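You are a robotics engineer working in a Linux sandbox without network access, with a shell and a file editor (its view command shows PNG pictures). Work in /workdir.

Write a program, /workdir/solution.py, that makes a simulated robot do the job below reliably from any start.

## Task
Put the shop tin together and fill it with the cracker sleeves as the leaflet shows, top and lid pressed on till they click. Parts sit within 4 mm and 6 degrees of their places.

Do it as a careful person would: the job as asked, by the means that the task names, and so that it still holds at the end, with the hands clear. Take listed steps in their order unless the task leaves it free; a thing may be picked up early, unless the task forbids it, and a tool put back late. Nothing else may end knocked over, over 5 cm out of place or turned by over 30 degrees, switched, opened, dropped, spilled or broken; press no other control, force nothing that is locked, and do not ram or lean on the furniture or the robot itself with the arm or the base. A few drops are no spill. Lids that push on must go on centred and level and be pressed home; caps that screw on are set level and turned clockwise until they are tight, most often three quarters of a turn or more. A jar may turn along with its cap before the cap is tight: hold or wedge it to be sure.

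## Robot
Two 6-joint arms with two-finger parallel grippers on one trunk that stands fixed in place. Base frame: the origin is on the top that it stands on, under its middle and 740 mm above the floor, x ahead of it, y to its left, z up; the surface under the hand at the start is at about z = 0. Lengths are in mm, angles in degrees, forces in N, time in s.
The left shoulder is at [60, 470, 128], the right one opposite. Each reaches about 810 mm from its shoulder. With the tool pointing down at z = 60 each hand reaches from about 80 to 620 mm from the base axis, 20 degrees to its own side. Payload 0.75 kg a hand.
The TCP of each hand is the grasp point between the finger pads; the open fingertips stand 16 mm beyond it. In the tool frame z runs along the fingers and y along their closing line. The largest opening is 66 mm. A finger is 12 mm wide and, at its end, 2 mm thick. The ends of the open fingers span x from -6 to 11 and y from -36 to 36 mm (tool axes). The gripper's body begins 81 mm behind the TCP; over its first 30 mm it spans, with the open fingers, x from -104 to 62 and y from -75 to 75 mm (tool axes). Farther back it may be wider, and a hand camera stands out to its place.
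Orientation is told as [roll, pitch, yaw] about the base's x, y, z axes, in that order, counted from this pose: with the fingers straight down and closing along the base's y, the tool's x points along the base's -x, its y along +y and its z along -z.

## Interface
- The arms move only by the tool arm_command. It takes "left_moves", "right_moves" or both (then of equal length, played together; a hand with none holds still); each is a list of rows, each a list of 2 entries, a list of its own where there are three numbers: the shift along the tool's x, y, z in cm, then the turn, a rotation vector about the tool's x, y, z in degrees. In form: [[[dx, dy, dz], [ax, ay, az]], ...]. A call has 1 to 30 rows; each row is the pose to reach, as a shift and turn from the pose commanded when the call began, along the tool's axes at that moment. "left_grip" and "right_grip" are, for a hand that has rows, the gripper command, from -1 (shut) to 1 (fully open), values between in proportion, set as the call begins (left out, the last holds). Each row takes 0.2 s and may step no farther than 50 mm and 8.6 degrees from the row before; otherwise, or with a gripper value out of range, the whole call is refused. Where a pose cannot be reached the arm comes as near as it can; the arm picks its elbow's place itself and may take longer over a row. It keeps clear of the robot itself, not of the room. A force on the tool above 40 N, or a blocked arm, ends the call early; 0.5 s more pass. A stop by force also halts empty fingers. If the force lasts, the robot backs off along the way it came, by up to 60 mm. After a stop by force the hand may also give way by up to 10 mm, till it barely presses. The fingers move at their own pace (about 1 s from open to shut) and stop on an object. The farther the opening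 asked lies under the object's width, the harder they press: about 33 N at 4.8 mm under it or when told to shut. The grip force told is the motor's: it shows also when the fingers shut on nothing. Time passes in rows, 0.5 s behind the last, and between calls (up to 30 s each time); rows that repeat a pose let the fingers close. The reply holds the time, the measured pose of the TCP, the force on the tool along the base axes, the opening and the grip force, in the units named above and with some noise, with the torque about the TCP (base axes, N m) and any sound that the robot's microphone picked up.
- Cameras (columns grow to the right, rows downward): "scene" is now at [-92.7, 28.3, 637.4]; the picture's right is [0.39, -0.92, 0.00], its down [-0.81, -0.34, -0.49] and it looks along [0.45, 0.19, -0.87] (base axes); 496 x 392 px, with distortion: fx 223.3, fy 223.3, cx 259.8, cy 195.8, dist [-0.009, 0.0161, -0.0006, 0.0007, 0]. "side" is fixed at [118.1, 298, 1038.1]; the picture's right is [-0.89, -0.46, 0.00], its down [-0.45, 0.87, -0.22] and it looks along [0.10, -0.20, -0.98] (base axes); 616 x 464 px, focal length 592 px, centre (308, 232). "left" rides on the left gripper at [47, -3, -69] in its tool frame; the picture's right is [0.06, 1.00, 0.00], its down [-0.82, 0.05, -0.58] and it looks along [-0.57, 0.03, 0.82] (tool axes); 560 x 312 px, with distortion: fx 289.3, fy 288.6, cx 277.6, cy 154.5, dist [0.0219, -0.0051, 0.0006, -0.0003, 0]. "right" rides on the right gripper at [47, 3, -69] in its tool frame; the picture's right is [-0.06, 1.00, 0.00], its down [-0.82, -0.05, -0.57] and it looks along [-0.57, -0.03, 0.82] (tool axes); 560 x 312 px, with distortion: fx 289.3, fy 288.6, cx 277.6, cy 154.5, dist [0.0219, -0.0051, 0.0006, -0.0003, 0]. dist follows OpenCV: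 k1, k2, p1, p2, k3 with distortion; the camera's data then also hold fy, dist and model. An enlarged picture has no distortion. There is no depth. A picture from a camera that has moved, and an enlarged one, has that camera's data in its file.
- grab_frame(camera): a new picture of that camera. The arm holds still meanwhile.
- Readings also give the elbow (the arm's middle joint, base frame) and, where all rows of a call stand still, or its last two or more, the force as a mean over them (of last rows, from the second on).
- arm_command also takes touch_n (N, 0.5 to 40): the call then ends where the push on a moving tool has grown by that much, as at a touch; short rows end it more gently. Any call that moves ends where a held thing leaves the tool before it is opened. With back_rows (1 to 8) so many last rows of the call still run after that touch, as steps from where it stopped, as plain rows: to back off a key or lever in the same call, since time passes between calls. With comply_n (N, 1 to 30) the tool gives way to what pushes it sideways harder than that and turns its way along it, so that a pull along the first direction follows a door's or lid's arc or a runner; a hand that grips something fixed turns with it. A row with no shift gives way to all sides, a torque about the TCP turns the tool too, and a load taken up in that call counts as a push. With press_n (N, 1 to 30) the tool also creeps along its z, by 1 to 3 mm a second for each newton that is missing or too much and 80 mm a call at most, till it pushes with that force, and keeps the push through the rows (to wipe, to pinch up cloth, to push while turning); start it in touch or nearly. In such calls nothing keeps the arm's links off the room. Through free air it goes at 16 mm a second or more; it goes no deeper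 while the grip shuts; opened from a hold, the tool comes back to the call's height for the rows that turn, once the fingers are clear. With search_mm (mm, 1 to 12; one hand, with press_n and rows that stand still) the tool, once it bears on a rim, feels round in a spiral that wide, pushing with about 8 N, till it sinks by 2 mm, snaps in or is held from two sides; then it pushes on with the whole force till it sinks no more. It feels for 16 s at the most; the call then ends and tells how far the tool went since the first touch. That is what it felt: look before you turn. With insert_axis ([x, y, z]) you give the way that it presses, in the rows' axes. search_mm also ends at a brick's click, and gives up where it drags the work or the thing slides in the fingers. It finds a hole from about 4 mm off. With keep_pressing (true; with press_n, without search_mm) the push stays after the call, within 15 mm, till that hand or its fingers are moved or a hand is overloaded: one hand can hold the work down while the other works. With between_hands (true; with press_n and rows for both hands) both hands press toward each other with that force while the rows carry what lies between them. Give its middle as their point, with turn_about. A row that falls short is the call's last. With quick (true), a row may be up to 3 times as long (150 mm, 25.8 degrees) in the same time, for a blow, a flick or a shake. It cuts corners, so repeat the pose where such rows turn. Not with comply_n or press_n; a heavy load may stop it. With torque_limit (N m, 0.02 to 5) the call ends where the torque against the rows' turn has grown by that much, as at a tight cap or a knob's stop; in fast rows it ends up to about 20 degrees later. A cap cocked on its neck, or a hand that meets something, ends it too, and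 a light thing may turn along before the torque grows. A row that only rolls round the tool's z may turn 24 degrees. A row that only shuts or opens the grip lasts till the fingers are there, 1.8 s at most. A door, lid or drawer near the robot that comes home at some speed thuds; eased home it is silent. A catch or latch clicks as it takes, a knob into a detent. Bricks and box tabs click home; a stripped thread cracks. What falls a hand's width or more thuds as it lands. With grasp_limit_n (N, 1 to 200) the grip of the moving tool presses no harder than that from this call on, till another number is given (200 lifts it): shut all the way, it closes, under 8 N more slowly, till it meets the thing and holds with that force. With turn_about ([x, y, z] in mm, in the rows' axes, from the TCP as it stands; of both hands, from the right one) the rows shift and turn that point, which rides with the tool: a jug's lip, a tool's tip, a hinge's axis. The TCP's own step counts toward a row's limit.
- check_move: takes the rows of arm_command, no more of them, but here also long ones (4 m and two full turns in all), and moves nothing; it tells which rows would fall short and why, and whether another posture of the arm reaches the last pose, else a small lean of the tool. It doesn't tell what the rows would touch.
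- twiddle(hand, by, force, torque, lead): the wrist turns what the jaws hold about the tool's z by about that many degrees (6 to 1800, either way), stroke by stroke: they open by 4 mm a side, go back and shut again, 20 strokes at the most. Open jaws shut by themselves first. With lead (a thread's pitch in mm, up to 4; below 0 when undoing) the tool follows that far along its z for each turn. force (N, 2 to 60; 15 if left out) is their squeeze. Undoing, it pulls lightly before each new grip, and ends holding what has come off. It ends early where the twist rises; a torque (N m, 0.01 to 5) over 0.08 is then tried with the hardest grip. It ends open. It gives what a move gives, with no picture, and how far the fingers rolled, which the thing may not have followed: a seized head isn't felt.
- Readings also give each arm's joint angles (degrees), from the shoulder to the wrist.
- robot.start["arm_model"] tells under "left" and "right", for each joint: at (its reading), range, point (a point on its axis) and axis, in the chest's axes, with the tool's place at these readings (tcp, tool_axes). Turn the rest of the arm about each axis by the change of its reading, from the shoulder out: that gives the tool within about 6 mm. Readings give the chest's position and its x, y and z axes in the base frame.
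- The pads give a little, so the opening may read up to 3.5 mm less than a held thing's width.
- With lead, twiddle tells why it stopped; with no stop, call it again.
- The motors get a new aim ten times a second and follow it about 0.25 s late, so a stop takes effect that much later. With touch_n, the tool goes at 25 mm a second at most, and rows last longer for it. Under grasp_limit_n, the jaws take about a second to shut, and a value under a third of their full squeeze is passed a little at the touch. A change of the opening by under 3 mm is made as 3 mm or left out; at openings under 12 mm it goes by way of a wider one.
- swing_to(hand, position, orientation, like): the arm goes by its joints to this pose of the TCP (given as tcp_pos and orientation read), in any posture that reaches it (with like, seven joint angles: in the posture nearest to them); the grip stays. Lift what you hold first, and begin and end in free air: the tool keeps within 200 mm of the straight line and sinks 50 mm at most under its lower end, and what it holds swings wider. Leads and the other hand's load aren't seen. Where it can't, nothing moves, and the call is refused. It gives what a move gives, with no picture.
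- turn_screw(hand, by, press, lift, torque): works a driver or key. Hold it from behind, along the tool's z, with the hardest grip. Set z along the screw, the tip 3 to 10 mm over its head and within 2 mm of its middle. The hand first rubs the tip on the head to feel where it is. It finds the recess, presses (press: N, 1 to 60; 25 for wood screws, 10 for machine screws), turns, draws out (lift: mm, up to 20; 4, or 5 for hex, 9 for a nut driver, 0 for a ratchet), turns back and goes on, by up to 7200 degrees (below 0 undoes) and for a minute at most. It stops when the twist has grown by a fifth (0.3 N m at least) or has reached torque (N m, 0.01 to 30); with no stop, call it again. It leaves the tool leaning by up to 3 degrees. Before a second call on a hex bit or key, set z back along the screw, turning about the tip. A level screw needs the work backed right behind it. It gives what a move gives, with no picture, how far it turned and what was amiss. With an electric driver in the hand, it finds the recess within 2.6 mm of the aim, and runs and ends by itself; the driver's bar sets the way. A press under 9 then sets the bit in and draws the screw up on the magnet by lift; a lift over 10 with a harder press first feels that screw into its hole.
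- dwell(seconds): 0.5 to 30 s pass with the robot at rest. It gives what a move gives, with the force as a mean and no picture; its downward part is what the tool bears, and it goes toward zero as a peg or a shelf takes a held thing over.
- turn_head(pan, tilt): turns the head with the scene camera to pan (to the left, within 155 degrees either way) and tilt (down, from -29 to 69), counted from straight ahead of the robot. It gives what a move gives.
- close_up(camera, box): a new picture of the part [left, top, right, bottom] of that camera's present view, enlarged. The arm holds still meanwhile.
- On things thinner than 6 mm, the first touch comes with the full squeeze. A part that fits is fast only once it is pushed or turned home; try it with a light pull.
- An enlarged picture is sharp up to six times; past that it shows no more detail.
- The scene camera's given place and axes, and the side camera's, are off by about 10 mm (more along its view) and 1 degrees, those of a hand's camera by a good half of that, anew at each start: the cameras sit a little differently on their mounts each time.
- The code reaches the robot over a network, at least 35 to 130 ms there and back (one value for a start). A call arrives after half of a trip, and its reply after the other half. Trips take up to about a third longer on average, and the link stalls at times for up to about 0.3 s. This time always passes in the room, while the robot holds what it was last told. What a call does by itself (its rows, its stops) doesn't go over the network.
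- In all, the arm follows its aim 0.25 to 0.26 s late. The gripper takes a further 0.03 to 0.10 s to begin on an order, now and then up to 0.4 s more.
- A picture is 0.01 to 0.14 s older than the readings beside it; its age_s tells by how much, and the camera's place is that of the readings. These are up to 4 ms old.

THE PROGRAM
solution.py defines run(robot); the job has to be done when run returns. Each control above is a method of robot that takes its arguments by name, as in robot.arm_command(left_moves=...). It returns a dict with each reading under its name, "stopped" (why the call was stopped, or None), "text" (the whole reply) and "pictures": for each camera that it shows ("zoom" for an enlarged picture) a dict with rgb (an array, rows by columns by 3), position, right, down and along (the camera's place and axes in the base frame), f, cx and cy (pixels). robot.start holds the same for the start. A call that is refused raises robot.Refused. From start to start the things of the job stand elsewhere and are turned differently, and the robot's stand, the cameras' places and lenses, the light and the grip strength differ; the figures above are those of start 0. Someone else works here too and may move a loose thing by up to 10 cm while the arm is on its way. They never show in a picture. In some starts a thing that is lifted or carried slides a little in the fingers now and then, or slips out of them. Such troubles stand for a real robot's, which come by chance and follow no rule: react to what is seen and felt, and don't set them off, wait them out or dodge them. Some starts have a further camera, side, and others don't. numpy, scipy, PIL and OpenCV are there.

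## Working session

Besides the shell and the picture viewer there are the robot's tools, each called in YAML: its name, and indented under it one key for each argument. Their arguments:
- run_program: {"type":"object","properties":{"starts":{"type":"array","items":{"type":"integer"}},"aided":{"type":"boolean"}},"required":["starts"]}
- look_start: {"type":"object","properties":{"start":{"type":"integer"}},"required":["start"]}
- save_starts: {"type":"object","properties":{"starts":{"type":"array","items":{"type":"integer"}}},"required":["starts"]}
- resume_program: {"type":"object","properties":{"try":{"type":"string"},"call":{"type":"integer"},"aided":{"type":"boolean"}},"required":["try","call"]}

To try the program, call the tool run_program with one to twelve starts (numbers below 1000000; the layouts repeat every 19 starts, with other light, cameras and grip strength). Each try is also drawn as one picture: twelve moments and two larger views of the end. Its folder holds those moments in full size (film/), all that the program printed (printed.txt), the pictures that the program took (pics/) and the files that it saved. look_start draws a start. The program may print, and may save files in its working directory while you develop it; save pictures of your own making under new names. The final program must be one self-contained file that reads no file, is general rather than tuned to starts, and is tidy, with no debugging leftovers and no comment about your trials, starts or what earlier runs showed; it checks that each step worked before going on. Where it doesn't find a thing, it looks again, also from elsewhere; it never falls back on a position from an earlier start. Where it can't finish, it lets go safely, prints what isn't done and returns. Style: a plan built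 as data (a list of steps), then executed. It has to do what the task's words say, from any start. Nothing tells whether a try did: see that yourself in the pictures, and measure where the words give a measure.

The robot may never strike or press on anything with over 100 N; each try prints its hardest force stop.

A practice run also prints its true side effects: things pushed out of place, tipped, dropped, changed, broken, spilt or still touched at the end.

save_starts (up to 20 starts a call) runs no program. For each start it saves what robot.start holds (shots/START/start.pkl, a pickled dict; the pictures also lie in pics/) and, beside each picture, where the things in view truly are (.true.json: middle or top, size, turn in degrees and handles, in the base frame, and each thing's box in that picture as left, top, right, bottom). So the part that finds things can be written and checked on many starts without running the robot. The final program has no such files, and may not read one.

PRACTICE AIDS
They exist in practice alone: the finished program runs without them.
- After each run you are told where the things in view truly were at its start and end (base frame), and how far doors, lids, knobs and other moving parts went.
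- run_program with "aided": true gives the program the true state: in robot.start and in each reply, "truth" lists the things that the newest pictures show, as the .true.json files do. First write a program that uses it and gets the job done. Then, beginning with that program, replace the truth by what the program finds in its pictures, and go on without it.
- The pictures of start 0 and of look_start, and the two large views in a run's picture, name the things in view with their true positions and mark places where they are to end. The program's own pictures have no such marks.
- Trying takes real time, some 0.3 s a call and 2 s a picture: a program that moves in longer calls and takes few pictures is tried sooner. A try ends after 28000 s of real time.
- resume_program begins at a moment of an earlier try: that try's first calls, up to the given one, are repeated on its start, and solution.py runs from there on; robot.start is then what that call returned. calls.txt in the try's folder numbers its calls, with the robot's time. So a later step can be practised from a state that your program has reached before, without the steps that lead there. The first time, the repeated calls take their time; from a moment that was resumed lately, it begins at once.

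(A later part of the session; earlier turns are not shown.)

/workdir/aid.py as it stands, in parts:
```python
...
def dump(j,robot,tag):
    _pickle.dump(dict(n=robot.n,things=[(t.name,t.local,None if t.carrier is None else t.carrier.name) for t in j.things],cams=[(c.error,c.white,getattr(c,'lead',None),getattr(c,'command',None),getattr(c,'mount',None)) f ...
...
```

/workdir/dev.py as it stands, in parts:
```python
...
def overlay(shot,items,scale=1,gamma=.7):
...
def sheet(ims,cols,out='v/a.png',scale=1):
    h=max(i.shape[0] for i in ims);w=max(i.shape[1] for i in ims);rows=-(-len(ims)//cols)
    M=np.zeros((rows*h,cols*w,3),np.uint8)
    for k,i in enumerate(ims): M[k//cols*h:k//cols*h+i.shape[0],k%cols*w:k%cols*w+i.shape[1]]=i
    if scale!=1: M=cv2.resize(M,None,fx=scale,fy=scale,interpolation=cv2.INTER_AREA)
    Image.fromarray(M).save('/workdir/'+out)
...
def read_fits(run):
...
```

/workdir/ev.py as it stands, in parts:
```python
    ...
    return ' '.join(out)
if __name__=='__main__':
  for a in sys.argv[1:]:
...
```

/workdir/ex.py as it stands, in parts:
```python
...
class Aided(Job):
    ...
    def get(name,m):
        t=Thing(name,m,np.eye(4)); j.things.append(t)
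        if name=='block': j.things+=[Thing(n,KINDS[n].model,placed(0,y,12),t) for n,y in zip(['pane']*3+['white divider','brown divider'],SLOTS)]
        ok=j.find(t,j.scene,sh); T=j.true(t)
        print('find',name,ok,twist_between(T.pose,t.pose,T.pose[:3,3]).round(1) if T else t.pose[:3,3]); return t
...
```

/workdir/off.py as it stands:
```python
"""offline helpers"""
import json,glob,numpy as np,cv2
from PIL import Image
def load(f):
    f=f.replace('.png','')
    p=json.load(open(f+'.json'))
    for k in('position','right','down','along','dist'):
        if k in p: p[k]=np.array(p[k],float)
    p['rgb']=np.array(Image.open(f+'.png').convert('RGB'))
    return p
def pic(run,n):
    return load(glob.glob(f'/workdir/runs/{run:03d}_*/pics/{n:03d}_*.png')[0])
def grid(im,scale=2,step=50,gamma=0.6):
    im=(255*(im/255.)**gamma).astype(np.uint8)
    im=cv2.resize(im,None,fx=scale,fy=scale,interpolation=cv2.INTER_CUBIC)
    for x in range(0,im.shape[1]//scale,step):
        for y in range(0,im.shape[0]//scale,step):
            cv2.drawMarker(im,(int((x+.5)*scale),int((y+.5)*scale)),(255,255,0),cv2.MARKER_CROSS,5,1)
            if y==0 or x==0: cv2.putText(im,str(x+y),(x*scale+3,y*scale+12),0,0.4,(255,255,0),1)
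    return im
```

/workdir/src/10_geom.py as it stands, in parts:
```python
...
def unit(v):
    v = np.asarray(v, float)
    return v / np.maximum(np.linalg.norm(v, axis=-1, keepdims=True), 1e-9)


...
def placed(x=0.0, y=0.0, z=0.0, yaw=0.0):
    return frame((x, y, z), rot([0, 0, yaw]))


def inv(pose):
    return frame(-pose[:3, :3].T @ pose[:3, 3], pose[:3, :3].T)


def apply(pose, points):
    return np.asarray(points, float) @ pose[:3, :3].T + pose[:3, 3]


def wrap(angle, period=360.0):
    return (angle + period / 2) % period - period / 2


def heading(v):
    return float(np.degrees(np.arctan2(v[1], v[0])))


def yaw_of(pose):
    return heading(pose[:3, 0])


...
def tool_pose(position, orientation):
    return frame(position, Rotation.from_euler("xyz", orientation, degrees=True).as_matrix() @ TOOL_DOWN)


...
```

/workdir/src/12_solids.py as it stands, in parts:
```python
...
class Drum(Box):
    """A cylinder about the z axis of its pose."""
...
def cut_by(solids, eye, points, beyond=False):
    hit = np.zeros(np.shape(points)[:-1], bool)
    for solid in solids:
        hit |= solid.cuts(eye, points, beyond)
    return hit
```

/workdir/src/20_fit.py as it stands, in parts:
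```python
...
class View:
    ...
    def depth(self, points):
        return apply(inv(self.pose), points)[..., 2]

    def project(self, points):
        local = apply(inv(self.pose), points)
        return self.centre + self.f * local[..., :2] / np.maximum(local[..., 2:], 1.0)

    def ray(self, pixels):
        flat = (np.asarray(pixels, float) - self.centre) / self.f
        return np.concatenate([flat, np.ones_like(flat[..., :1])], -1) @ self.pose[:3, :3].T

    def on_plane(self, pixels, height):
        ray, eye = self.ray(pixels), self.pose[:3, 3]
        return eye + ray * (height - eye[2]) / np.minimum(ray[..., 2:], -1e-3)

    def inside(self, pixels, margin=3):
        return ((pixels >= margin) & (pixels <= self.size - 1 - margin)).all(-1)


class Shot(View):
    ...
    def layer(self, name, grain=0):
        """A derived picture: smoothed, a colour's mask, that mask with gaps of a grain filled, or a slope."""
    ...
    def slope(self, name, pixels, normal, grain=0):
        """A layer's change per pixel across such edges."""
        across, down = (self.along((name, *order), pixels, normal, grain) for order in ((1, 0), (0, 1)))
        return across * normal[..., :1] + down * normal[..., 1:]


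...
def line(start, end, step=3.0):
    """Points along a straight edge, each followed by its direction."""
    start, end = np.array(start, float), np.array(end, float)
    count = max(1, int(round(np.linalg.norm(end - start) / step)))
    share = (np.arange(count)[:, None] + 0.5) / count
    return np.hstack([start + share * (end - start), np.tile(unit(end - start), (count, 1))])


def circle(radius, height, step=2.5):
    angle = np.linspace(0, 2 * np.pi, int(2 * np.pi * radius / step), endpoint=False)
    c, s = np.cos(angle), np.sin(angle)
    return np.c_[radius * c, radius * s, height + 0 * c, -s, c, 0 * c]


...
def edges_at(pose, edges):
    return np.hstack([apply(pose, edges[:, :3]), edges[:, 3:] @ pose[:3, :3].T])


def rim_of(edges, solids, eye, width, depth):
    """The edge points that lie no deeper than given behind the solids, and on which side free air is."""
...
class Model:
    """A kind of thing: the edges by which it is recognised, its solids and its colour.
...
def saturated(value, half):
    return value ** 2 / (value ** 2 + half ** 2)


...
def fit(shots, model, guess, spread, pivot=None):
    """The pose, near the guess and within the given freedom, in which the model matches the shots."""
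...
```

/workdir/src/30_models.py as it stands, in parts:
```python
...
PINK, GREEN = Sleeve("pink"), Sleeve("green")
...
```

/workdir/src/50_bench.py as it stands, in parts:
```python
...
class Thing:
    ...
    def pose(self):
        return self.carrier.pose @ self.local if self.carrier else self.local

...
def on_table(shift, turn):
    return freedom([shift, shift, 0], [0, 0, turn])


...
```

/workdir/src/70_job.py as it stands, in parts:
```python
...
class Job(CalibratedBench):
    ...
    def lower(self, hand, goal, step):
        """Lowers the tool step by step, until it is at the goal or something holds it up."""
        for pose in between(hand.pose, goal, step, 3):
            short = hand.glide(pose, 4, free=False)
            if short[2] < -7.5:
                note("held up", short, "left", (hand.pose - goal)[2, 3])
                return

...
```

```bash
cd /workdir && ls runs | tail -8 && python ev.py 013 && grep -n "sleeve" runs/013_start3*/out.txt | cut -c1-170 | grep -v cand
```

```text
008_start0
009_start0
010_start0
011_start0
012_start0
013_start1
013_start2
013_start3
## 013_start1 979/1409 f291 check lid 0.72 181 [0.6 -0 pane(62.2,-0,0) pane(62.2,-0,0) pane(63.3,-0,0) w(-2,0,0;0) b(-1,-1,0;0) g(32,30)=1.0 g(-32,-30)=1.0 p(-34,32)=3.5 p(31,-30)=1.3 top(0,0,131) lid(0,0,163)
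    863/1246 f263 !! snap None
    884/1276 f269 TROUBLE the fingers missed the lid
    973/1399 f288 !! snap None
## 013_start2 903/1368 f271 check lid 0.66 181 [0.8 -0 pane(64.0,1,0) pane(61.8,1,0) pane(62.8,-1,0) w(-1,-0,0;0) b(-2,-1,0;1) g(31,31)=0.1 g(-31,-30)=0.9 p(-32,29)=2.2 p(31,-32)=1.0 top(0,0,131) lid(0,0,163)
    809/1230 f246 !! snap None
    897/1358 f268 !! snap None
## 013_start3 925/1359 f285 check lid 0.66 178 [0.2 -0 pane(63.3,-0,0) pane(62.4,0,0) pane(62.4,-0,0) w(-1,0,0;0) b(-1,-1,0;1) g(30,30)=1.2 g(-31,-32)=1.2 p(-36,30)=4.6 p(29,-32)=2.1 top(0,0,131) lid(0,0,163)
    832/1224 f260 !! snap None
    919/1349 f282 !! snap None
79:431/659 f161 == 8 put a pink sleeve in at the back left real 739
80:432/659 f161 take pink sleeve right lean 12 cost 2.64
81:437/668 f162 confirm pink sleeve 0.4 227 [-2.1 0.5 0.1] T- [5.1 1.4 0] tilt 0
83:462/707 f166 watch pink sleeve 0.38 235 [0.2 5.3 -3.1 0.1 0.7 0] z 141.72 open 46.7 T- [4 3 -2.8] tilt 1
85:474/719 f170 watch pink sleeve 0.37 232 [-0.7 0 0 -0.2 0.4 0] z 135.86 open 46.7 T- [2.8 -2.1 0.1] tilt 1
87:489/735 f174 watch pink sleeve 0.38 220 [1.1 1 1.4 0.8 -0.4 0] z 104.74 open 46.7 T- [3.8 -3.1 -0.4] tilt 1
89:505/758 f177 check pink sleeve 0.27 202 [0.5 -3.8 -1.6 -2.4 0 0] T- [6.8 -5.5 0] tilt 0
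90:507/768 f177 == 9 put a pink sleeve in at the front right real 857
91:508/768 f177 take pink sleeve right lean 24 cost 7.85
92:513/776 f178 confirm pink sleeve 0.36 217 [-0.5 -1.2 0] T- [8.2 -0.9 0] tilt 0
94:536/812 f182 watch pink sleeve 0.45 209 [1.7 5.4 -3.4 0.7 0.1 0] z 141.2 open 46.6 T- [6.1 3.4 -1.6] tilt 0
96:551/828 f186 watch pink sleeve 0.43 208 [0.2 -0.2 -0.3 0.1 0.1 0] z 136.06 open 46.6 T- [4 -1.3 1.6] tilt 1
98:560/837 f190 watch pink sleeve 0.37 219 [-0.7 -0.3 1.8 -0.1 0.9 0] z 107.96 open 46.6 T- [3.7 -1.2 1.8] tilt 1
100:576/861 f193 check pink sleeve 0.27 194 [1.8 0.9 1.4 2.5 0.3 0] T- [6.3 -2.9 0] tilt 0
101:579/871 f193 == 10 put a green sleeve in at the back right real 971
102:580/871 f193 take green sleeve left lean 0 cost 2.55
103:585/881 f194 confirm green sleeve 0.31 250 [0.52 0.58 0.2] T- [5.9 1.2 0] tilt 0
105:607/917 f198 watch green sleeve 0.35 248 [0.1 -1.1 -0.8 -0.7 -0.7 0] z 137.79 open 46.4 T- [4.7 -1.3 -1.6] tilt 2
107:617/926 f202 watch green sleeve 0.35 249 [-0.3 0.1 -0.1 -0.3 0.1 0] z 136.31 open 46.4 T- [5.1 -1.3 -0.4] tilt 1
109:632/943 f206 watch green sleeve 0.34 230 [0.2 2.1 -0.4 1.4 0.6 0] z 102.75 open 46.4 T- [5.4 -1.7 -1.2] tilt 2
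111:648/967 f209 check green sleeve 0.28 221 [-0.8 -0.1 -0.2 -0.6 0.8 0] T- [5.5 -2.8 0] tilt 0
112:651/977 f209 == 11 put a green sleeve in at the front left real 1094
119:662/977 f219 take green sleeve right lean 24 cost 7.69
120:668/993 f220 confirm green sleeve 0.36 203 [1.2 -0.2 -0.1] T- [7 0.6 0] tilt 0
122:690/1029 f224 watch green sleeve 0.43 262 [-6 2.8 1.6 -0.2 0.6 0] z 146.65 open 46.6 T- [-0.4 1 1.9] tilt 1
124:704/1044 f228 watch green sleeve 0.4 259 [-0.4 -0.1 0 -0.3 0.2 0] z 135.96 open 46.6 T- [4.8 -1.4 0] tilt 0
126:711/1049 f232 watch green sleeve 0.4 262 [0.4 -0.1 -0.3 -0.1 -0.5 0] z 136.5 open 46.6 T- [5.6 -1.9 0.2] tilt 1
128:725/1064 f236 watch green sleeve 0.39 268 [-0.1 -0.6 1.6 -0.2 -0.2 0] z 107.84 open 46.6 T- [6 -1.9 0.7] tilt 0
130:740/1086 f239 check green sleeve 0.3 228 [2.4 -1.3 0.6 -0.9 -0.5 0] T- [6.2 -1.4 0] tilt 0
```

```bash
cd /workdir && cat dev.py vf.py | head -120; ls runs/013_start3*/ ; ls runs/013_start3*/pics | head -8; ls runs/013_start3*/pics | wc -l; df -h /workdir | tail -1
```

```text
import glob,time
from off import *
src=''.join(open(f).read()+'\n' for f in sorted(glob.glob('/workdir/src/[0-8]*.py')))
exec(compile(src,'src','exec'))
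def overlay(shot,items,scale=1,gamma=.7):
    im=(255*np.clip(shot.rgb/220.,0,1)**gamma).astype(np.uint8)
    if scale!=1: im=cv2.resize(im,None,fx=scale,fy=scale,interpolation=cv2.INTER_CUBIC)
    im=np.ascontiguousarray(im)
    for it in items:
        model,pose=it[:2]; col=it[2] if len(it)>2 else (255,255,0)
        e,air=model.visible(apply(inv(pose),shot.pose[:3,3]))
        P=apply(pose,e[:,:3]);k=~cut_by(shot.blockers,shot.pose[:3,3],P)
        for q in np.rint((shot.project(P[k])+.5)*scale-.5).astype(int):
            if 0<=q[0]<im.shape[1] and 0<=q[1]<im.shape[0]: im[q[1],q[0]]=col; im[q[1],q[0]-1]=col
    return im
def sheet(ims,cols,out='v/a.png',scale=1):
    h=max(i.shape[0] for i in ims);w=max(i.shape[1] for i in ims);rows=-(-len(ims)//cols)
    M=np.zeros((rows*h,cols*w,3),np.uint8)
    for k,i in enumerate(ims): M[k//cols*h:k//cols*h+i.shape[0],k%cols*w:k%cols*w+i.shape[1]]=i
    if scale!=1: M=cv2.resize(M,None,fx=scale,fy=scale,interpolation=cv2.INTER_AREA)
    Image.fromarray(M).save('/workdir/'+out)
import pickle
def read_log(run):
    L=pickle.load(open(run+'/log.pkl','rb'))
    files=[f for f in sorted(glob.glob(run+'/pics/*.png'),key=lambda f:int(f.split('/')[-1].split('_')[0])) if '/000_' not in f];k=0
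    for l in L[1:]:
        for c in l[3].get('pictures',{}):
            l[3]['file']=files[k];k+=1
    return L
def scatter(sets,xr,yr,size=640,step=.25,labels=True):
    im=np.full((size,size,3),255,np.uint8);px=lambda x,y:(int((x-xr[0])/(xr[1]-xr[0])*size),int((yr[1]-y)/(yr[1]-yr[0])*size))
    for x in np.arange(np.ceil(xr[0]/step)*step,xr[1],step): cv2.line(im,px(x,yr[0]),px(x,yr[1]),(220,220,220));cv2.putText(im,'%g'%round(x,3),(px(x,0)[0]+1,size-4),0,.35,(0,0,0))
    for y in np.arange(np.ceil(yr[0]/step)*step,yr[1],step): cv2.line(im,px(xr[0],y),px(xr[1],y),(220,220,220));cv2.putText(im,'%g'%round(y,3),(1,px(0,y)[1]-1),0,.35,(0,0,0))
    for k,(n,x,y,c) in enumerate(sets):
        for a,b in zip(x,y): cv2.circle(im,px(a,b),1,c,-1)
        if labels: cv2.putText(im,n,(size-130,14+14*k),0,.45,c)
    return im
def _solid(d): return Balls(d[1].astype(float)) if d[0]=='balls' else Drum(d[2][0],d[1][2],d[2][2],d[3]) if d[0]=='drum' else Box(*d[1:])
def read_fits(run):
    run=run if '/' in run else sorted(glob.glob('/workdir/runs/'+run+'*'))[0]
    L=read_log(run);byn={l[0]:l for l in L};F=pickle.load(open(run+'/fits.pkl','rb'))
    for f in F:
        def shots(f=f):
            out=[]
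            for (n,cam,white),pose,bl in f['shots']:
                sh=Shot(load(byn[n][3]['file']),pose,white,[_solid(d) for d in bl]);sh.tag=(n,cam);out.append(sh)
            return out
        f['load']=shots;f['n']=f['shots'][0][0][0];f['cams']=[s[0][1] for s in f['shots']];f['fit']=Fit(*f['fit'])
    return L,F
"""vf.py RUN idx.. : overlays of logged fits (yellow fit, cyan guess with g)"""
from dev import *
import sys
L,F=read_fits(sys.argv[1])
if len(sys.argv)==2:
    print(' '.join('%d:%s/%s/%.2f'%(k,f['model'],''.join(c[0] for c in f['cams']),f['fit'].score) for k,f in enumerate(F)))
else:
    ims=[]
    for a in sys.argv[2:]:
        f=F[int(a.rstrip('gn'))];m=globals()[f['model']]
        for sh in f['load'](): ims.append(overlay(sh,[] if a[-1]=='n' else [(m,f['fit'].pose)]+([(m,f['guess'],(0,255,255))] if a[-1]=='g' else [])))
    sheet(ims,min(3,len(ims)) if len(ims)!=4 else 2)
calls.txt
film
film.png
fits.pkl
log.pkl
out.txt
pics
printed.txt
solution.py
states.pkl
000_left.json
000_left.png
000_right.json
000_right.png
000_scene.json
000_scene.png
000_side.json
000_side.png
556
/dev/vda        252G  1.9G   80G   3% /
```

```bash
cd /workdir && cat > tr.py <<'E'
"""tr.py RUN FROM TO NAME : truth of a thing in the true tin's frame, and hand readings, per call"""
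from dev import *
import sys
run=sorted(glob.glob('runs/'+sys.argv[1]+'*'))[0];L=pickle.load(open(run+'/log.pkl','rb'))
a,b=map(int,sys.argv[2:4]);name=sys.argv[4];side=sys.argv[5]
tin=[t for l in L[:a] for t in l[3].get('truth',[]) if t['name']=='blue shop tin'][-1];T=inv(placed(*tin['centre'][:2],0,tin['yaw']))
np.set_printoptions(suppress=True,precision=1,linewidth=200)
for n,c,kw,r,dt in L[a:b+1]:
    s='%d %s'%(n,c[:5])
    if side+'_tcp_pos' in r:
        P=T@tool_pose(r[side+'_tcp_pos'],r[side+'_orientation'])
        s+=' tcp%s z%s y%s F%s op %.1f'%(P[:3,3],np.round(P[:3,2]*57.3,1),np.round(P[:3,1],2),T[:3,:3]@r[side+'_force'],r[side+'_opening'])
    if c in('close_up','grab_frame'):
        s='%d pic '%n+' '.join('%s tilt %s'%(apply(T,t['centre']),t['tilt']) for t in r.get('truth',[]) if name in t['name'] and np.hypot(*apply(T,t['centre'])[:2])<90)
    print(s)
E
python tr.py 013_start3 472 505 pink right
```

```text
472 pic [-31.6  34.3 199. ] tilt 1
473 pic [-31.6  34.3 199. ] tilt 1
474 pic [-31.6  34.3 199. ] tilt 1
475 arm_c tcp[-30.3  36.8 265. ] z[ 11.3  -7.5 -55.7] y[ 0.4  0.9 -0. ] F[ 8.3 -5.5  1.4] op 46.7
476 arm_c tcp[-30.4  36.9 265.2] z[ 11.3  -7.5 -55.7] y[ 0.4  0.9 -0. ] F[ 8.4 -4.2  0.9] op 46.7
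477 arm_c tcp[-30.5  37.  265.4] z[ 11.3  -7.5 -55.7] y[ 0.4  0.9 -0. ] F[ 5.8 -3.3  0.6] op 46.7
478 arm_c tcp[-30.9  36.2 265.4] z[ 11.1  -8.  -55.6] y[ 0.5  0.9 -0. ] F[ 7.  -4.9  1.9] op 46.7
479 arm_c tcp[-31.   36.6 265.2] z[ 11.1  -7.9 -55.6] y[ 0.4  0.9 -0. ] F[10.3 -4.9  3.9] op 46.7
480 arm_c tcp[-30.6  38.1 264.7] z[ 11.3  -7.4 -55.7] y[ 0.4  0.9 -0. ] F[10.1 -4.5  3.5] op 46.7
481 arm_c tcp[-32.   37.3 254.7] z[ 10.9  -7.5 -55.8] y[ 0.4  0.9 -0. ] F[11.  -5.5  3.9] op 46.7
482 arm_c tcp[-31.7  38.8 246.8] z[ 11.   -7.3 -55.8] y[ 0.4  0.9 -0. ] F[10.3 -5.7  4. ] op 46.7
483 arm_c tcp[-32.3  35.9 237.7] z[ 10.9  -7.6 -55.7] y[ 0.4  0.9 -0. ] F[10.5 -5.   3.7] op 46.7
484 arm_c tcp[-31.7  38.5 231.6] z[ 10.9  -7.5 -55.8] y[ 0.4  0.9 -0. ] F[12.5 -7.1  3.9] op 46.7
485 dwell tcp[-31.7  38.7 231.7] z[ 11.   -7.3 -55.8] y[ 0.4  0.9 -0. ] F[ 9.7 -5.8  2.8] op 46.7
486 pic [-33.5  34.7 166. ] tilt 1
487 pic [-33.5  34.7 166. ] tilt 1
488 pic [-33.5  34.7 166. ] tilt 1
489 pic [-33.5  34.7 166. ] tilt 1
490 arm_c tcp[-32.2  40.1 216.5] z[ 10.6  -7.  -55.9] y[ 0.4  0.9 -0. ] F[0.4 0.5 2.8] op 46.7
491 arm_c tcp[-32.8  38.1 202.7] z[ 10.6  -7.  -55.9] y[ 0.4  0.9 -0. ] F[-0.3  0.3  2.9] op 46.7
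492 arm_c tcp[-32.5  38.4 189.8] z[ 10.5  -6.9 -55.9] y[ 0.4  0.9 -0. ] F[ 0.9 -0.7  3.6] op 46.7
493 arm_c tcp[-31.1  38.2 176.6] z[ 10.5  -6.9 -55.9] y[ 0.4  0.9 -0. ] F[1.1 0.3 3. ] op 46.7
494 arm_c tcp[-31.   38.6 164.6] z[ 10.5  -6.9 -55.9] y[ 0.4  0.9 -0. ] F[ 0.9 -0.9  2.8] op 46.7
495 arm_c tcp[-30.9  37.4 151.9] z[ 10.4  -6.8 -55.9] y[ 0.4  0.9 -0. ] F[ 2.  -0.3  2.2] op 46.7
496 arm_c tcp[-32.   35.9 138.5] z[ 10.3  -7.  -55.9] y[ 0.4  0.9 -0. ] F[-0.  -0.7  2.5] op 46.6
497 arm_c tcp[-32.   36.  138.2] z[ 10.2  -6.9 -56. ] y[ 0.4  0.9 -0. ] F[-2.   1.7  2.5] op 57.5
498 dwell tcp[-32.1  36.1 138. ] z[ 10.2  -6.9 -56. ] y[ 0.4  0.9 -0. ] F[-1.5  1.1  1.9] op 57.5
499 arm_c tcp[-34.6  38.7 159.6] z[ 10.3  -7.1 -55.9] y[ 0.4  0.9 -0. ] F[ 0.1 -0.6 -6.7] op 57.5
500 arm_c tcp[-38.4  41.2 183.1] z[ 10.3  -6.9 -55.9] y[ 0.4  0.9 -0. ] F[ 1.2  0.5 -6.2] op 57.5
501 arm_c tcp[-42.7  43.4 197.7] z[ 10.3  -6.9 -55.9] y[ 0.4  0.9 -0. ] F[ 0.8 -0.4 -4.5] op 57.5
502 dwell tcp[-42.6  43.2 198.3] z[ 10.3  -6.9 -55.9] y[ 0.4  0.9 -0. ] F[ 1.7 -1.  -5.6] op 57.5
503 pic [-35.5  30.   67. ] tilt 0
504 pic [-35.5  30.   67. ] tilt 0
505 pic [-35.5  30.   67. ] tilt 0
```

```bash
cd /workdir && sed -n 79,90p runs/013_start3/out.txt | cut -c1-150 && python vf.py 013_start3 172 175 && python -c "
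from PIL import Image; print(Image.open('/workdir/v/a.png').size)"
```

```text
431/659 f161 == 8 put a pink sleeve in at the back left real 739
432/659 f161 take pink sleeve right lean 12 cost 2.64
437/668 f162 confirm pink sleeve 0.4 227 [-2.1 0.5 0.1] T- [5.1 1.4 0] tilt 0
460/707 f163 confirm tin 0.44 1165 [-0.23 0.23 0.12] T- [4.9 -1.1 0.5] tilt 0
462/707 f166 watch pink sleeve 0.38 235 [0.2 5.3 -3.1 0.1 0.7 0] z 141.72 open 46.7 T- [4 3 -2.8] tilt 1
472/719 f167 confirm tin 0.46 1146 [0.07 -0.01 0] T- [5.1 -1.3 0.5] tilt 0
474/719 f170 watch pink sleeve 0.37 232 [-0.7 0 0 -0.2 0.4 0] z 135.86 open 46.7 T- [2.8 -2.1 0.1] tilt 1
487/735 f171 confirm tin 0.45 1116 [0.02 0.03 0] T- [5 -1.3 0.5] tilt 0
489/735 f174 watch pink sleeve 0.38 220 [1.1 1 1.4 0.8 -0.4 0] z 104.74 open 46.7 T- [3.8 -3.1 -0.4] tilt 1
496/750 f174 down drop 10 left -2.45
505/758 f177 check pink sleeve 0.27 202 [0.5 -3.8 -1.6 -2.4 0 0] T- [6.8 -5.5 0] tilt 0
507/768 f177 == 9 put a pink sleeve in at the front right real 857
(1680, 776)
```

View /workdir/v/a.png

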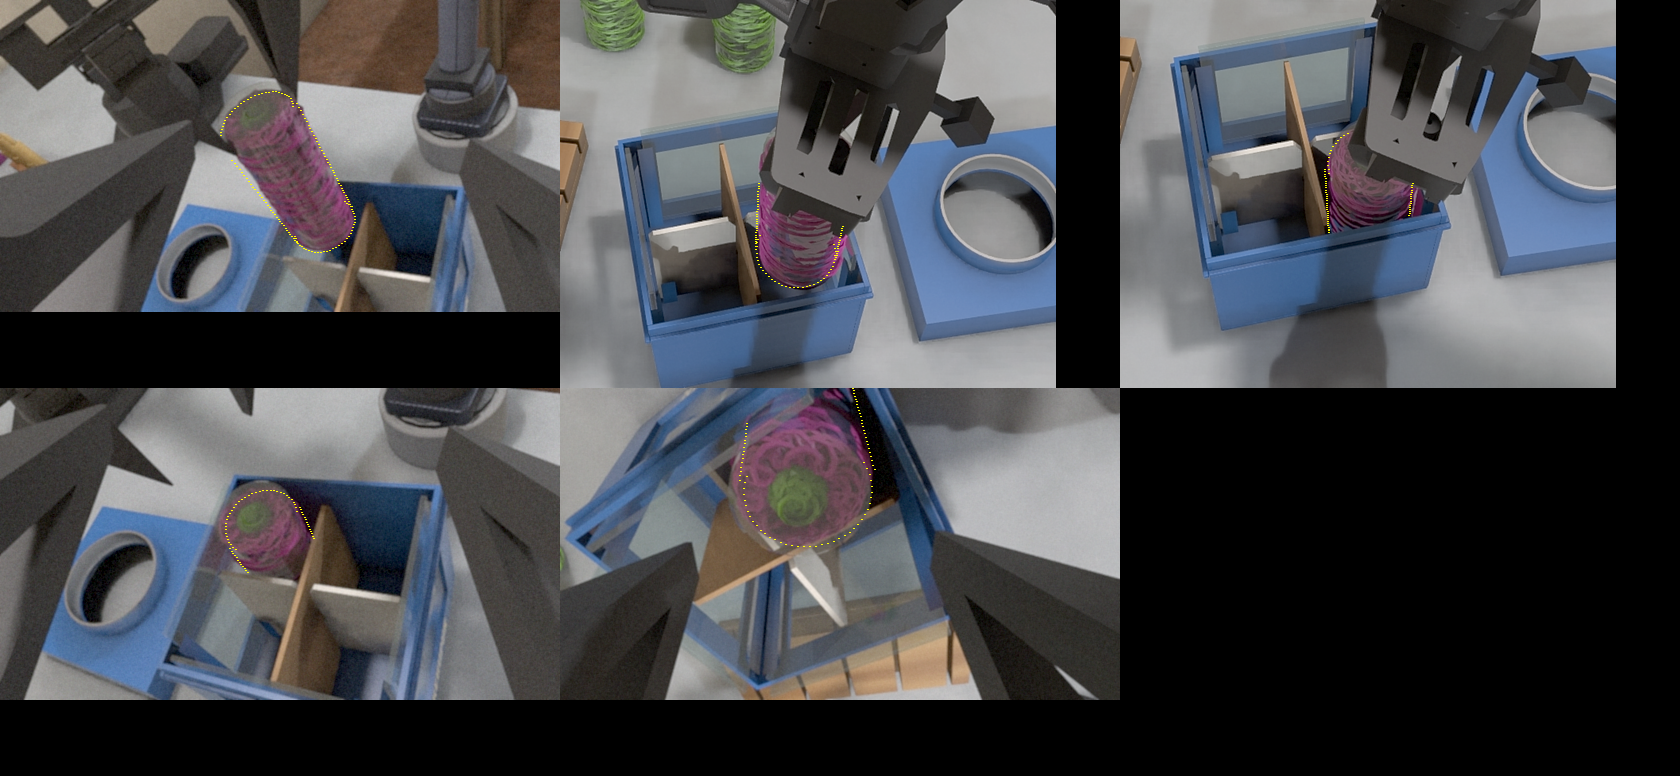

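```bash
cd /workdir && cat > sv.py <<'E'
from dev import *
import sys
ims=[]
for run,idx in [('013_start3',175),('013_start3',207),('013_start1',None),('013_start2',None)]:
    L,F=read_fits(run)
    if idx is None: idx=[k for k,f in enumerate(F) if f['model'] in('PINK','GREEN') and len(f['cams'])==3][4]
    f=F[idx]
    for sh in f['load']():
        c=sh.project(apply(f['fit'].pose,[[0,0,110]]))[0];r=45/sh.depth(apply(f['fit'].pose,[[0,0,110]]))[0]*sh.f
        im=overlay(sh,[]);M=np.array([[170/r,0,170-c[0]*170/r],[0,170/r,170-c[1]*170/r]])
        ims.append(cv2.warpAffine(im,M,(340,340),flags=cv2.INTER_CUBIC))
sheet(ims,4)
E
python sv.py
```

```text
(no output)
```

View /workdir/v/a.png

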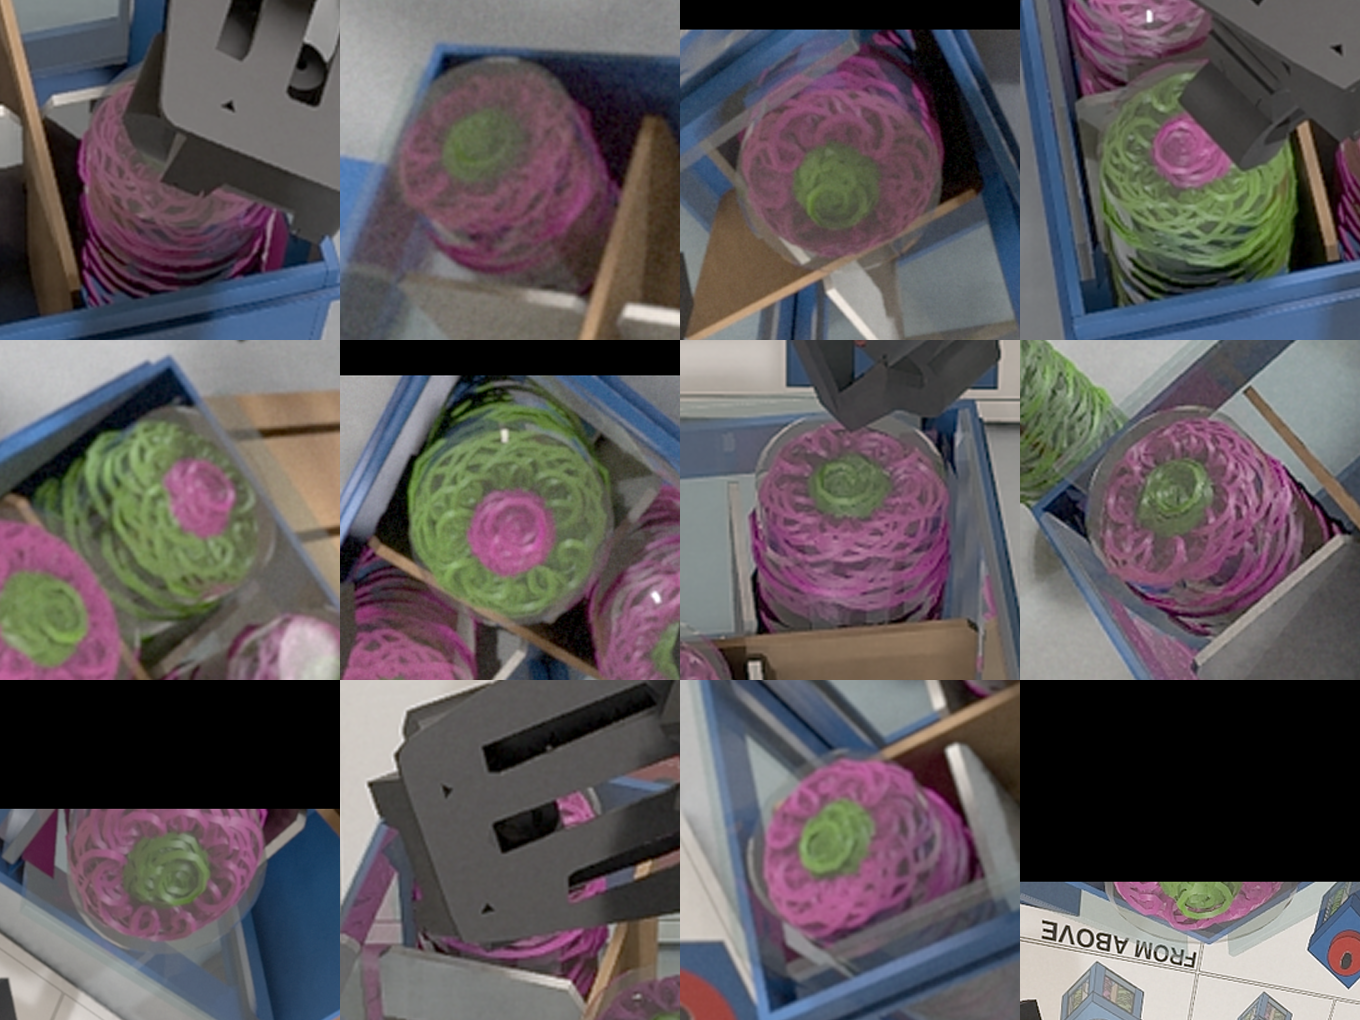

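```bash
cd /workdir && cat > sd.py <<'E'
"""dataset of sleeve shots with the true centre in the program's frame"""
from dev import *
import sys
out=[]
for run in sorted(glob.glob('runs/013*')):
    L,F=read_fits(run);byn={l[0]:l for l in L};tin=None;seen=set()
    for k,f in enumerate(F):
        tr=byn[f['n']][3].get('truth',[]) if f['n'] in byn else []
        if f['model']=='TIN' and len(f['cams'])==2:
            t=[t for t in tr if t['name']=='blue shop tin']
            if t: tin=f['fit'].pose@placed(yaw=90*round(wrap(t[0]['yaw']-yaw_of(f['fit'].pose))/90))@inv(placed(*t[0]['centre'][:2],0,t[0]['yaw']));tp=f['fit'].pose
        if f['model'] in('PINK','GREEN') and tin is not None and f['n'] not in seen and len(f['cams'])>1:
            seen.add(f['n']);mid=apply(f['guess'],[0,0,63])
            c=[t for t in tr if f['model'].lower() in t['name']]
            t=min(c,key=lambda t:np.linalg.norm(apply(tin,t['centre'])-mid))
            last=[g for g in F[k:k+3] if g['n']==f['n']]
            out.append(dict(run=run[-1],k=k,model=f['model'],true=apply(tin,t['centre']),tilt=t['tilt'],guess=f['guess'],spread=f['spread'],pivot=f['pivot'],fit=f['fit'],shots=f['load'](),tin=tp))
pickle.dump(out,open('sleeves.pkl','wb'));print(len(out))
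E
python sd.py && cat > sb.py <<'E'
from dev import *
D=pickle.load(open('sleeves.pkl','rb'));np.set_printoptions(suppress=True,precision=1,linewidth=200)
def blob(sh,col,top):
    c=sh.project(top[None])[0];px=sh.depth(top[None])[0]/sh.f
    if not sh.inside(c[None],11/px)[0] or cut_by(sh.blockers,sh.pose[:3,3],top+circle(10,0)[:,:3]).any(): return None
    m=sh.layer(col,2);yy,xx=np.mgrid[:m.shape[0],:m.shape[1]]
    for _ in range(5):
        w=m*(np.hypot(xx-c[0],yy-c[1])<15/px)
        if w.sum()<5: return None
        c=np.array([(w*xx).sum(),(w*yy).sum()])/w.sum()
    return c,w.sum()*px*px
for d in D:
    col='green' if d['model']=='PINK' else 'pink';s='%s %3d %s z%3d tilt %d fit%s'%(d['run'],d['k'],d['model'][0],d['true'][2],d['tilt'],apply(d['fit'].pose,[0,0,63])-d['true'])
    if d['tilt']>0 : continue
    for sh in d['shots']:
        top=d['true']+[0,0,120-63];b=blob(sh,col,top)
        if b is None: continue
        r=unit(sh.ray(b[0]));e=sh.on_plane(b[0],top[2])-top;h=unit(r[:2])
        s+=' | %s el%2d xy%s far %.1f A%3d'%(sh.tag[1][0],np.degrees(np.arcsin(-r[2])),e[:2],e[:2]@h,b[1])
    print(s)
E
python sb.py
```

```text
62
1 179 P z 62 tilt 0 fit[ 1.4 -1.6  0. ] | l el61 xy[-1.1 -0.5] far 0.1 A338
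1 192 P z 67 tilt 0 fit[1.6 0.4 2.9] | s el51 xy[ 1.1 -0. ] far 1.1 A282 | r el50 xy[-0.6  2. ] far 2.1 A267 | l el61 xy[-0.5 -0.9] far -0.2 A350
1 195 P z 63 tilt 0 fit[-1.9 -1.6 -0. ] | r el50 xy[-1.2 -1.6] far -1.9 A308 | s el44 xy[ 1.5 -1.7] far 2.1 A254
1 212 P z 66 tilt 0 fit[ 0.  -1.1  0.2] | s el47 xy[ 1.2 -0.1] far 1.2 A248 | l el52 xy[-0.1 -1.2] far 1.2 A273 | r el55 xy[ 0.9 -1. ] far -0.3 A321
1 215 G z 62 tilt 0 fit[ 2.1 -1.5  0. ] | r el38 xy[-0.6 -3. ] far -2.1 A279 | s el37 xy[ 2.2 -0.7] far 2.3 A228
1 217 G z206 tilt 0 fit[-0.  -0.4  2.3]
1 228 G z 66 tilt 0 fit[ 0.3 -0.9  1.7] | l el53 xy[ 0.4 -2.7] far 2.7 A315 | r el42 xy[ 2.1 -1.8] far 0.7 A299
1 231 G z 62 tilt 0 fit[-2.7 -0.7  0. ] | r el61 xy[-0.7 -1.8] far -1.8 A349 | s el44 xy[ 1.5 -1. ] far 1.7 A264
1 233 G z207 tilt 0 fit[ 0.2 -0.3 -1.6] | l el31 xy[ 1.4 -7.5] far 7.6 A124
1 244 G z 66 tilt 0 fit[ 0.9 -1.8  0.2] | s el51 xy[ 0.8 -0.7] far 0.8 A292 | l el53 xy[-0.3 -1.7] far 1.7 A302 | r el62 xy[ 0.2 -0.9] far -0.7 A353
2 166 P z 62 tilt 0 fit[-2.4  3.5  0. ] | r el52 xy[-2.4  0.7] far -0.0 A299
2 168 P z207 tilt 0 fit[0.4 0.7 0.1] | l el30 xy[ 1.7 -1.8] far 2.2 A 83
2 172 P z192 tilt 0 fit[-0.7  1.  -1. ] | l el34 xy[ 1.6 -0.7] far 1.1 A 76
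2 179 P z 66 tilt 0 fit[-1.5  1.9  0.4] | l el52 xy[-0.6  0.6] far -0.7 A260 | r el56 xy[-2.1  1.5] far 0.2 A322
2 182 P z 62 tilt 0 fit[-5.5 -1.4  0. ] | r el25 xy[6.  0.5] far 6.0 A194
2 195 P z 66 tilt 0 fit[-1.4  0.4  1.9] | l el52 xy[ 0.2 -0.4] far 0.4 A266
2 198 G z 62 tilt 0 fit[-1.6  1.5  0. ] | r el38 xy[-0.   2.3] far 1.6 A249
2 200 G z206 tilt 0 fit[-0.6  0.2 -2.8]
2 208 G z173 tilt 0 fit[ 0.3 -0.2 -0.4] | l el34 xy[ 2.1 -5.5] far 5.8 A164
2 211 G z 66 tilt 0 fit[-1.   0.8  0.9] | l el49 xy[ 0.1 -1.6] far 1.6 A276 | r el41 xy[-1.3  0.4] far -0.4 A282
2 214 G z 62 tilt 0 fit[-4.2  1.6  0. ] | r el39 xy[0.7 1.9] far 1.1 A249
2 216 G z204 tilt 0 fit[-1.2 -1.   0.7]
2 227 G z 66 tilt 0 fit[-1.   0.1  2.2] | l el52 xy[-1.6 -0.8] far 0.8 A316 | r el44 xy[-1.8  1. ] far -1.6 A315
3 162 P z 62 tilt 0 fit[-2.5 -2.2  0. ] | r el58 xy[-0.6 -1.8] far -1.4 A321 | s el43 xy[ 2.  -2.1] far 2.3 A254
3 175 P z 67 tilt 0 fit[-1.3  0.4 -1.6] | l el49 xy[-0.5 -2.3] far 2.2 A244 | r el58 xy[ 1.4 -1.2] far -0.6 A328
3 178 P z 63 tilt 0 fit[-4.5 -3.   0. ] | r el46 xy[-3.2 -2.4] far -3.7 A253 | s el36 xy[ 0.3 -3.5] far 1.4 A206
3 180 P z206 tilt 0 fit[ 0.8  0.1 -1.8]
3 191 P z 66 tilt 0 fit[0.6 2.7 1.4] | l el56 xy[0.3 0.1] far -0.0 A298 | r el49 xy[1.  0.2] far 0.7 A278
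3 194 G z 62 tilt 0 fit[ 0.  -2.6  0. ] | l el68 xy[ 1.5 -0.7] far 1.6 A340 | s el44 xy[ 2.5 -0.6] far 2.3 A255
3 207 G z 66 tilt 0 fit[-1.5  1.7 -0.2] | r el40 xy[0.1 3.9] far 3.8 A269 | l el69 xy[0.6 1. ] far -0.2 A372
3 220 G z 62 tilt 0 fit[-1.1 -1.5  0. ] | r el44 xy[-0.5 -1. ] far -1.1 A270
3 226 G z198 tilt 0 fit[-0.   0.4 -0. ] | s el50 xy[ 1.9 -0.1] far 1.9 A283
3 234 G z169 tilt 0 fit[-1.4  0.2  0.8] | l el42 xy[ 0.3 -2.6] far 2.7 A238 | s el51 xy[ 1.  -0.5] far 1.0 A288
3 237 G z 66 tilt 0 fit[ 1.2 -1.1  0.6] | s el57 xy[ 1.1 -0.7] far 1.1 A329 | l el56 xy[ 0.1 -1.2] far 1.2 A314 | r el48 xy[ 1.  -1.1] far -1.4 A313
```

```bash
cd /workdir && cat > sc.py <<'E'
from dev import *
D=pickle.load(open('sleeves.pkl','rb'));np.set_printoptions(suppress=True,precision=1,linewidth=200)
class Sleeve2(Sleeve):
    def __init__(s,c,o,r=10.5,h=121,step=.8,flank=25.5,top=(23.5,118),fstep=3.):
        Model.__init__(s,[circle(25,2),circle(*top)],[Drum(25,0,126)],c,sure=.22);s.stack=[Drum(25,1,119)]
        s.other=o;s.rosette=circle(r,h,step);s.flank=flank
    def visible(s,eye):
        beside = heading(eye) + np.array([-1, 1]) * np.degrees(np.arccos(min(25 / np.hypot(*eye[:2]), 1)))
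        flanks = [edges_at(placed(yaw=yaw), line([s.flank, 0, 4], [s.flank, 0, 116])) for yaw in beside]
        edges, air = rim_of(np.vstack([s.edges] + flanks), s.stack, eye, 2.5, np.inf)
        edges,air=edges[air!=0],air[air!=0]
        if unit(eye-[0,0,121])[2]>.5:
            edges,air=np.vstack([edges,s.rosette]),np.r_[air,np.full(len(s.rosette),s.sign)]
        return edges,air
    sign=1
    def evidence(s, shot, pixels, normal, air, scale):
        grain = int(np.clip(3.5 / scale, 2, 14))
        sl=shot.slope(s.colour, pixels, normal, grain)-shot.slope(s.other, pixels, normal, grain)
        strength = np.maximum(-air * sl[..., 0], 0)
        return strength, saturated(strength * (grain / 4 + 0.8), 0.12)
def test(M,name):
    E={'table':[],'held':[],'in':[]};S={k:[] for k in E}
    for d in D:
        m=M[d['model']=='GREEN'];k='held' if d['true'][2]>100 else 'in' if d['true'][2]>65 else 'table'
        sp=on_table(2.5,0) if k=='in' else d['spread']
        f=fit(d['shots'],m,d['guess'],sp,d['pivot']);e=(apply(f.pose,[0,0,63])-d['true'])[:2];E[k].append(np.linalg.norm(e));S[k].append(f.score)
    print(name,' | '.join('%s rms %.2f max %.1f sc %.2f/%.2f'%(k,np.sqrt(np.mean(np.square(v))),max(v),np.mean(S[k]),min(S[k])) for k,v in E.items()),flush=True)
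if __name__=='__main__':
    mk=lambda **k:(Sleeve2('pink','green',**k),Sleeve2('green','pink',**k))
    test((PINK,GREEN),'old')
    for sg in(1,-1):
        Sleeve2.sign=sg;test(mk(),'sign %d'%sg)
E
time python sc.py
```

```text
old table rms 3.55 max 5.7 sc 0.32/0.28 | held rms 1.19 max 2.6 sc 0.42/0.34 | in rms 1.86 max 3.0 sc 0.26/0.19
sign 1 table rms 3.56 max 5.7 sc 0.20/0.16 | held rms 1.21 max 2.6 sc 0.33/0.24 | in rms 1.92 max 3.0 sc 0.12/0.09
sign -1 table rms 2.63 max 5.7 sc 0.32/0.25 | held rms 1.16 max 2.9 sc 0.42/0.34 | in rms 1.29 max 2.4 sc 0.33/0.26
real	0m37.391s
user	1m3.625s
sys	0m2.751s
```

```bash
cd /workdir && cat > sc2.py <<'E'
from sc import *
Sleeve2.sign=-1;mk=lambda **k:(Sleeve2('pink','green',**k),Sleeve2('green','pink',**k))
for k in [dict(r=9.5),dict(r=11.5),dict(h=119.5),dict(h=122.5),dict(step=.4),dict(flank=24.5),dict(flank=23.5),dict(top=(23.5,120)),dict(top=(22.5,118))]: test(mk(**k),str(k))
E
time python sc2.py
```

```text
{'r': 9.5} table rms 3.05 max 5.7 sc 0.28/0.24 | held rms 1.18 max 2.3 sc 0.41/0.34 | in rms 1.81 max 2.5 sc 0.24/0.20
{'r': 11.5} table rms 2.65 max 5.7 sc 0.31/0.25 | held rms 1.13 max 2.7 sc 0.41/0.35 | in rms 1.36 max 2.4 sc 0.34/0.23
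{'h': 119.5} table rms 2.63 max 5.7 sc 0.29/0.22 | held rms 1.16 max 2.7 sc 0.41/0.33 | in rms 1.30 max 2.1 sc 0.30/0.21
{'h': 122.5} table rms 3.09 max 5.7 sc 0.33/0.24 | held rms 1.17 max 2.9 sc 0.42/0.35 | in rms 1.58 max 2.6 sc 0.31/0.24
{'step': 0.4} table rms 2.66 max 5.7 sc 0.35/0.28 | held rms 1.15 max 2.9 sc 0.43/0.35 | in rms 1.24 max 2.4 sc 0.37/0.29
{'flank': 24.5} table rms 2.46 max 4.7 sc 0.28/0.24 | held rms 1.61 max 3.3 sc 0.38/0.31 | in rms 1.44 max 2.4 sc 0.31/0.25
{'flank': 23.5} table rms 2.46 max 4.8 sc 0.26/0.18 | held rms 2.60 max 4.4 sc 0.34/0.23 | in rms 1.63 max 3.2 sc 0.30/0.24
{'top': (23.5, 120)} table rms 2.63 max 5.6 sc 0.32/0.28 | held rms 1.12 max 2.9 sc 0.42/0.33 | in rms 1.29 max 2.4 sc 0.34/0.27
{'top': (22.5, 118)} table rms 2.56 max 5.7 sc 0.33/0.27 | held rms 1.21 max 2.9 sc 0.42/0.36 | in rms 1.16 max 1.9 sc 0.35/0.23
real	1m35.770s
user	2m58.847s
sys	0m1.724s
```

```bash
cd /workdir && cat > sc3.py <<'E'
from sc import *
Sleeve2.sign=-1;mk=lambda **k:(Sleeve2('pink','green',**k),Sleeve2('green','pink',**k))
M=mk(r=11,h=120.5,step=.5,top=(22.5,119));ims=[]
for d in D:
    if d['true'][2]<64.5 and len(ims)<12 and d['k'] in(182,214,178,166,195,215):
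        m=M[d['model']=='GREEN'];f=fit(d['shots'],m,d['guess'],d['spread'],d['pivot']);print(d['run'],d['k'],d['true'],d['tin'][:3,3],apply(f.pose,[0,0,63])-d['true'],f.score)
        for sh in d['shots']:
            im=overlay(sh,[(m,f.pose),(m,placed(*d['true'][:2]),(0,255,255))]);c=sh.project(d['true'][None])[0];r=85/sh.depth(d['true'][None])[0]*sh.f
            ims.append(cv2.warpAffine(im,np.array([[190/r,0,190-c[0]*190/r],[0,190/r,190-c[1]*190/r]]),(380,380),flags=cv2.INTER_CUBIC))
sheet(ims,4)
E
time python sc3.py
```

```text
1 195 [ 376.5 -253.1   63. ] [354.2  13.9   0. ] [ 1.  -1.1 -0. ] 0.3681045165065819
1 215 [ 567.5 -208.1   63. ] [354.2  13.7   0. ] [ 1.9 -1.2  0. ] 0.369623424665236
2 166 [206.2  12.5  63. ] [430.3   5.5   0. ] [-2.3  1.   0. ] 0.3369091378991482
2 182 [ 586.  -200.1   63. ] [430.4   5.5   0. ] [-5.5 -1.4  0. ] 0.29724735085017046
2 214 [ 401.9 -222.7   63. ] [430.4   5.3   0. ] [-0.   1.8  0. ] 0.3018529781874154
3 178 [ 600.8 -230.4   63. ] [210.    6.3   0. ] [-2.9 -3.2 -0. ] 0.3250855285075247
real	0m3.902s
user	0m4.466s
sys	0m0.625s
```

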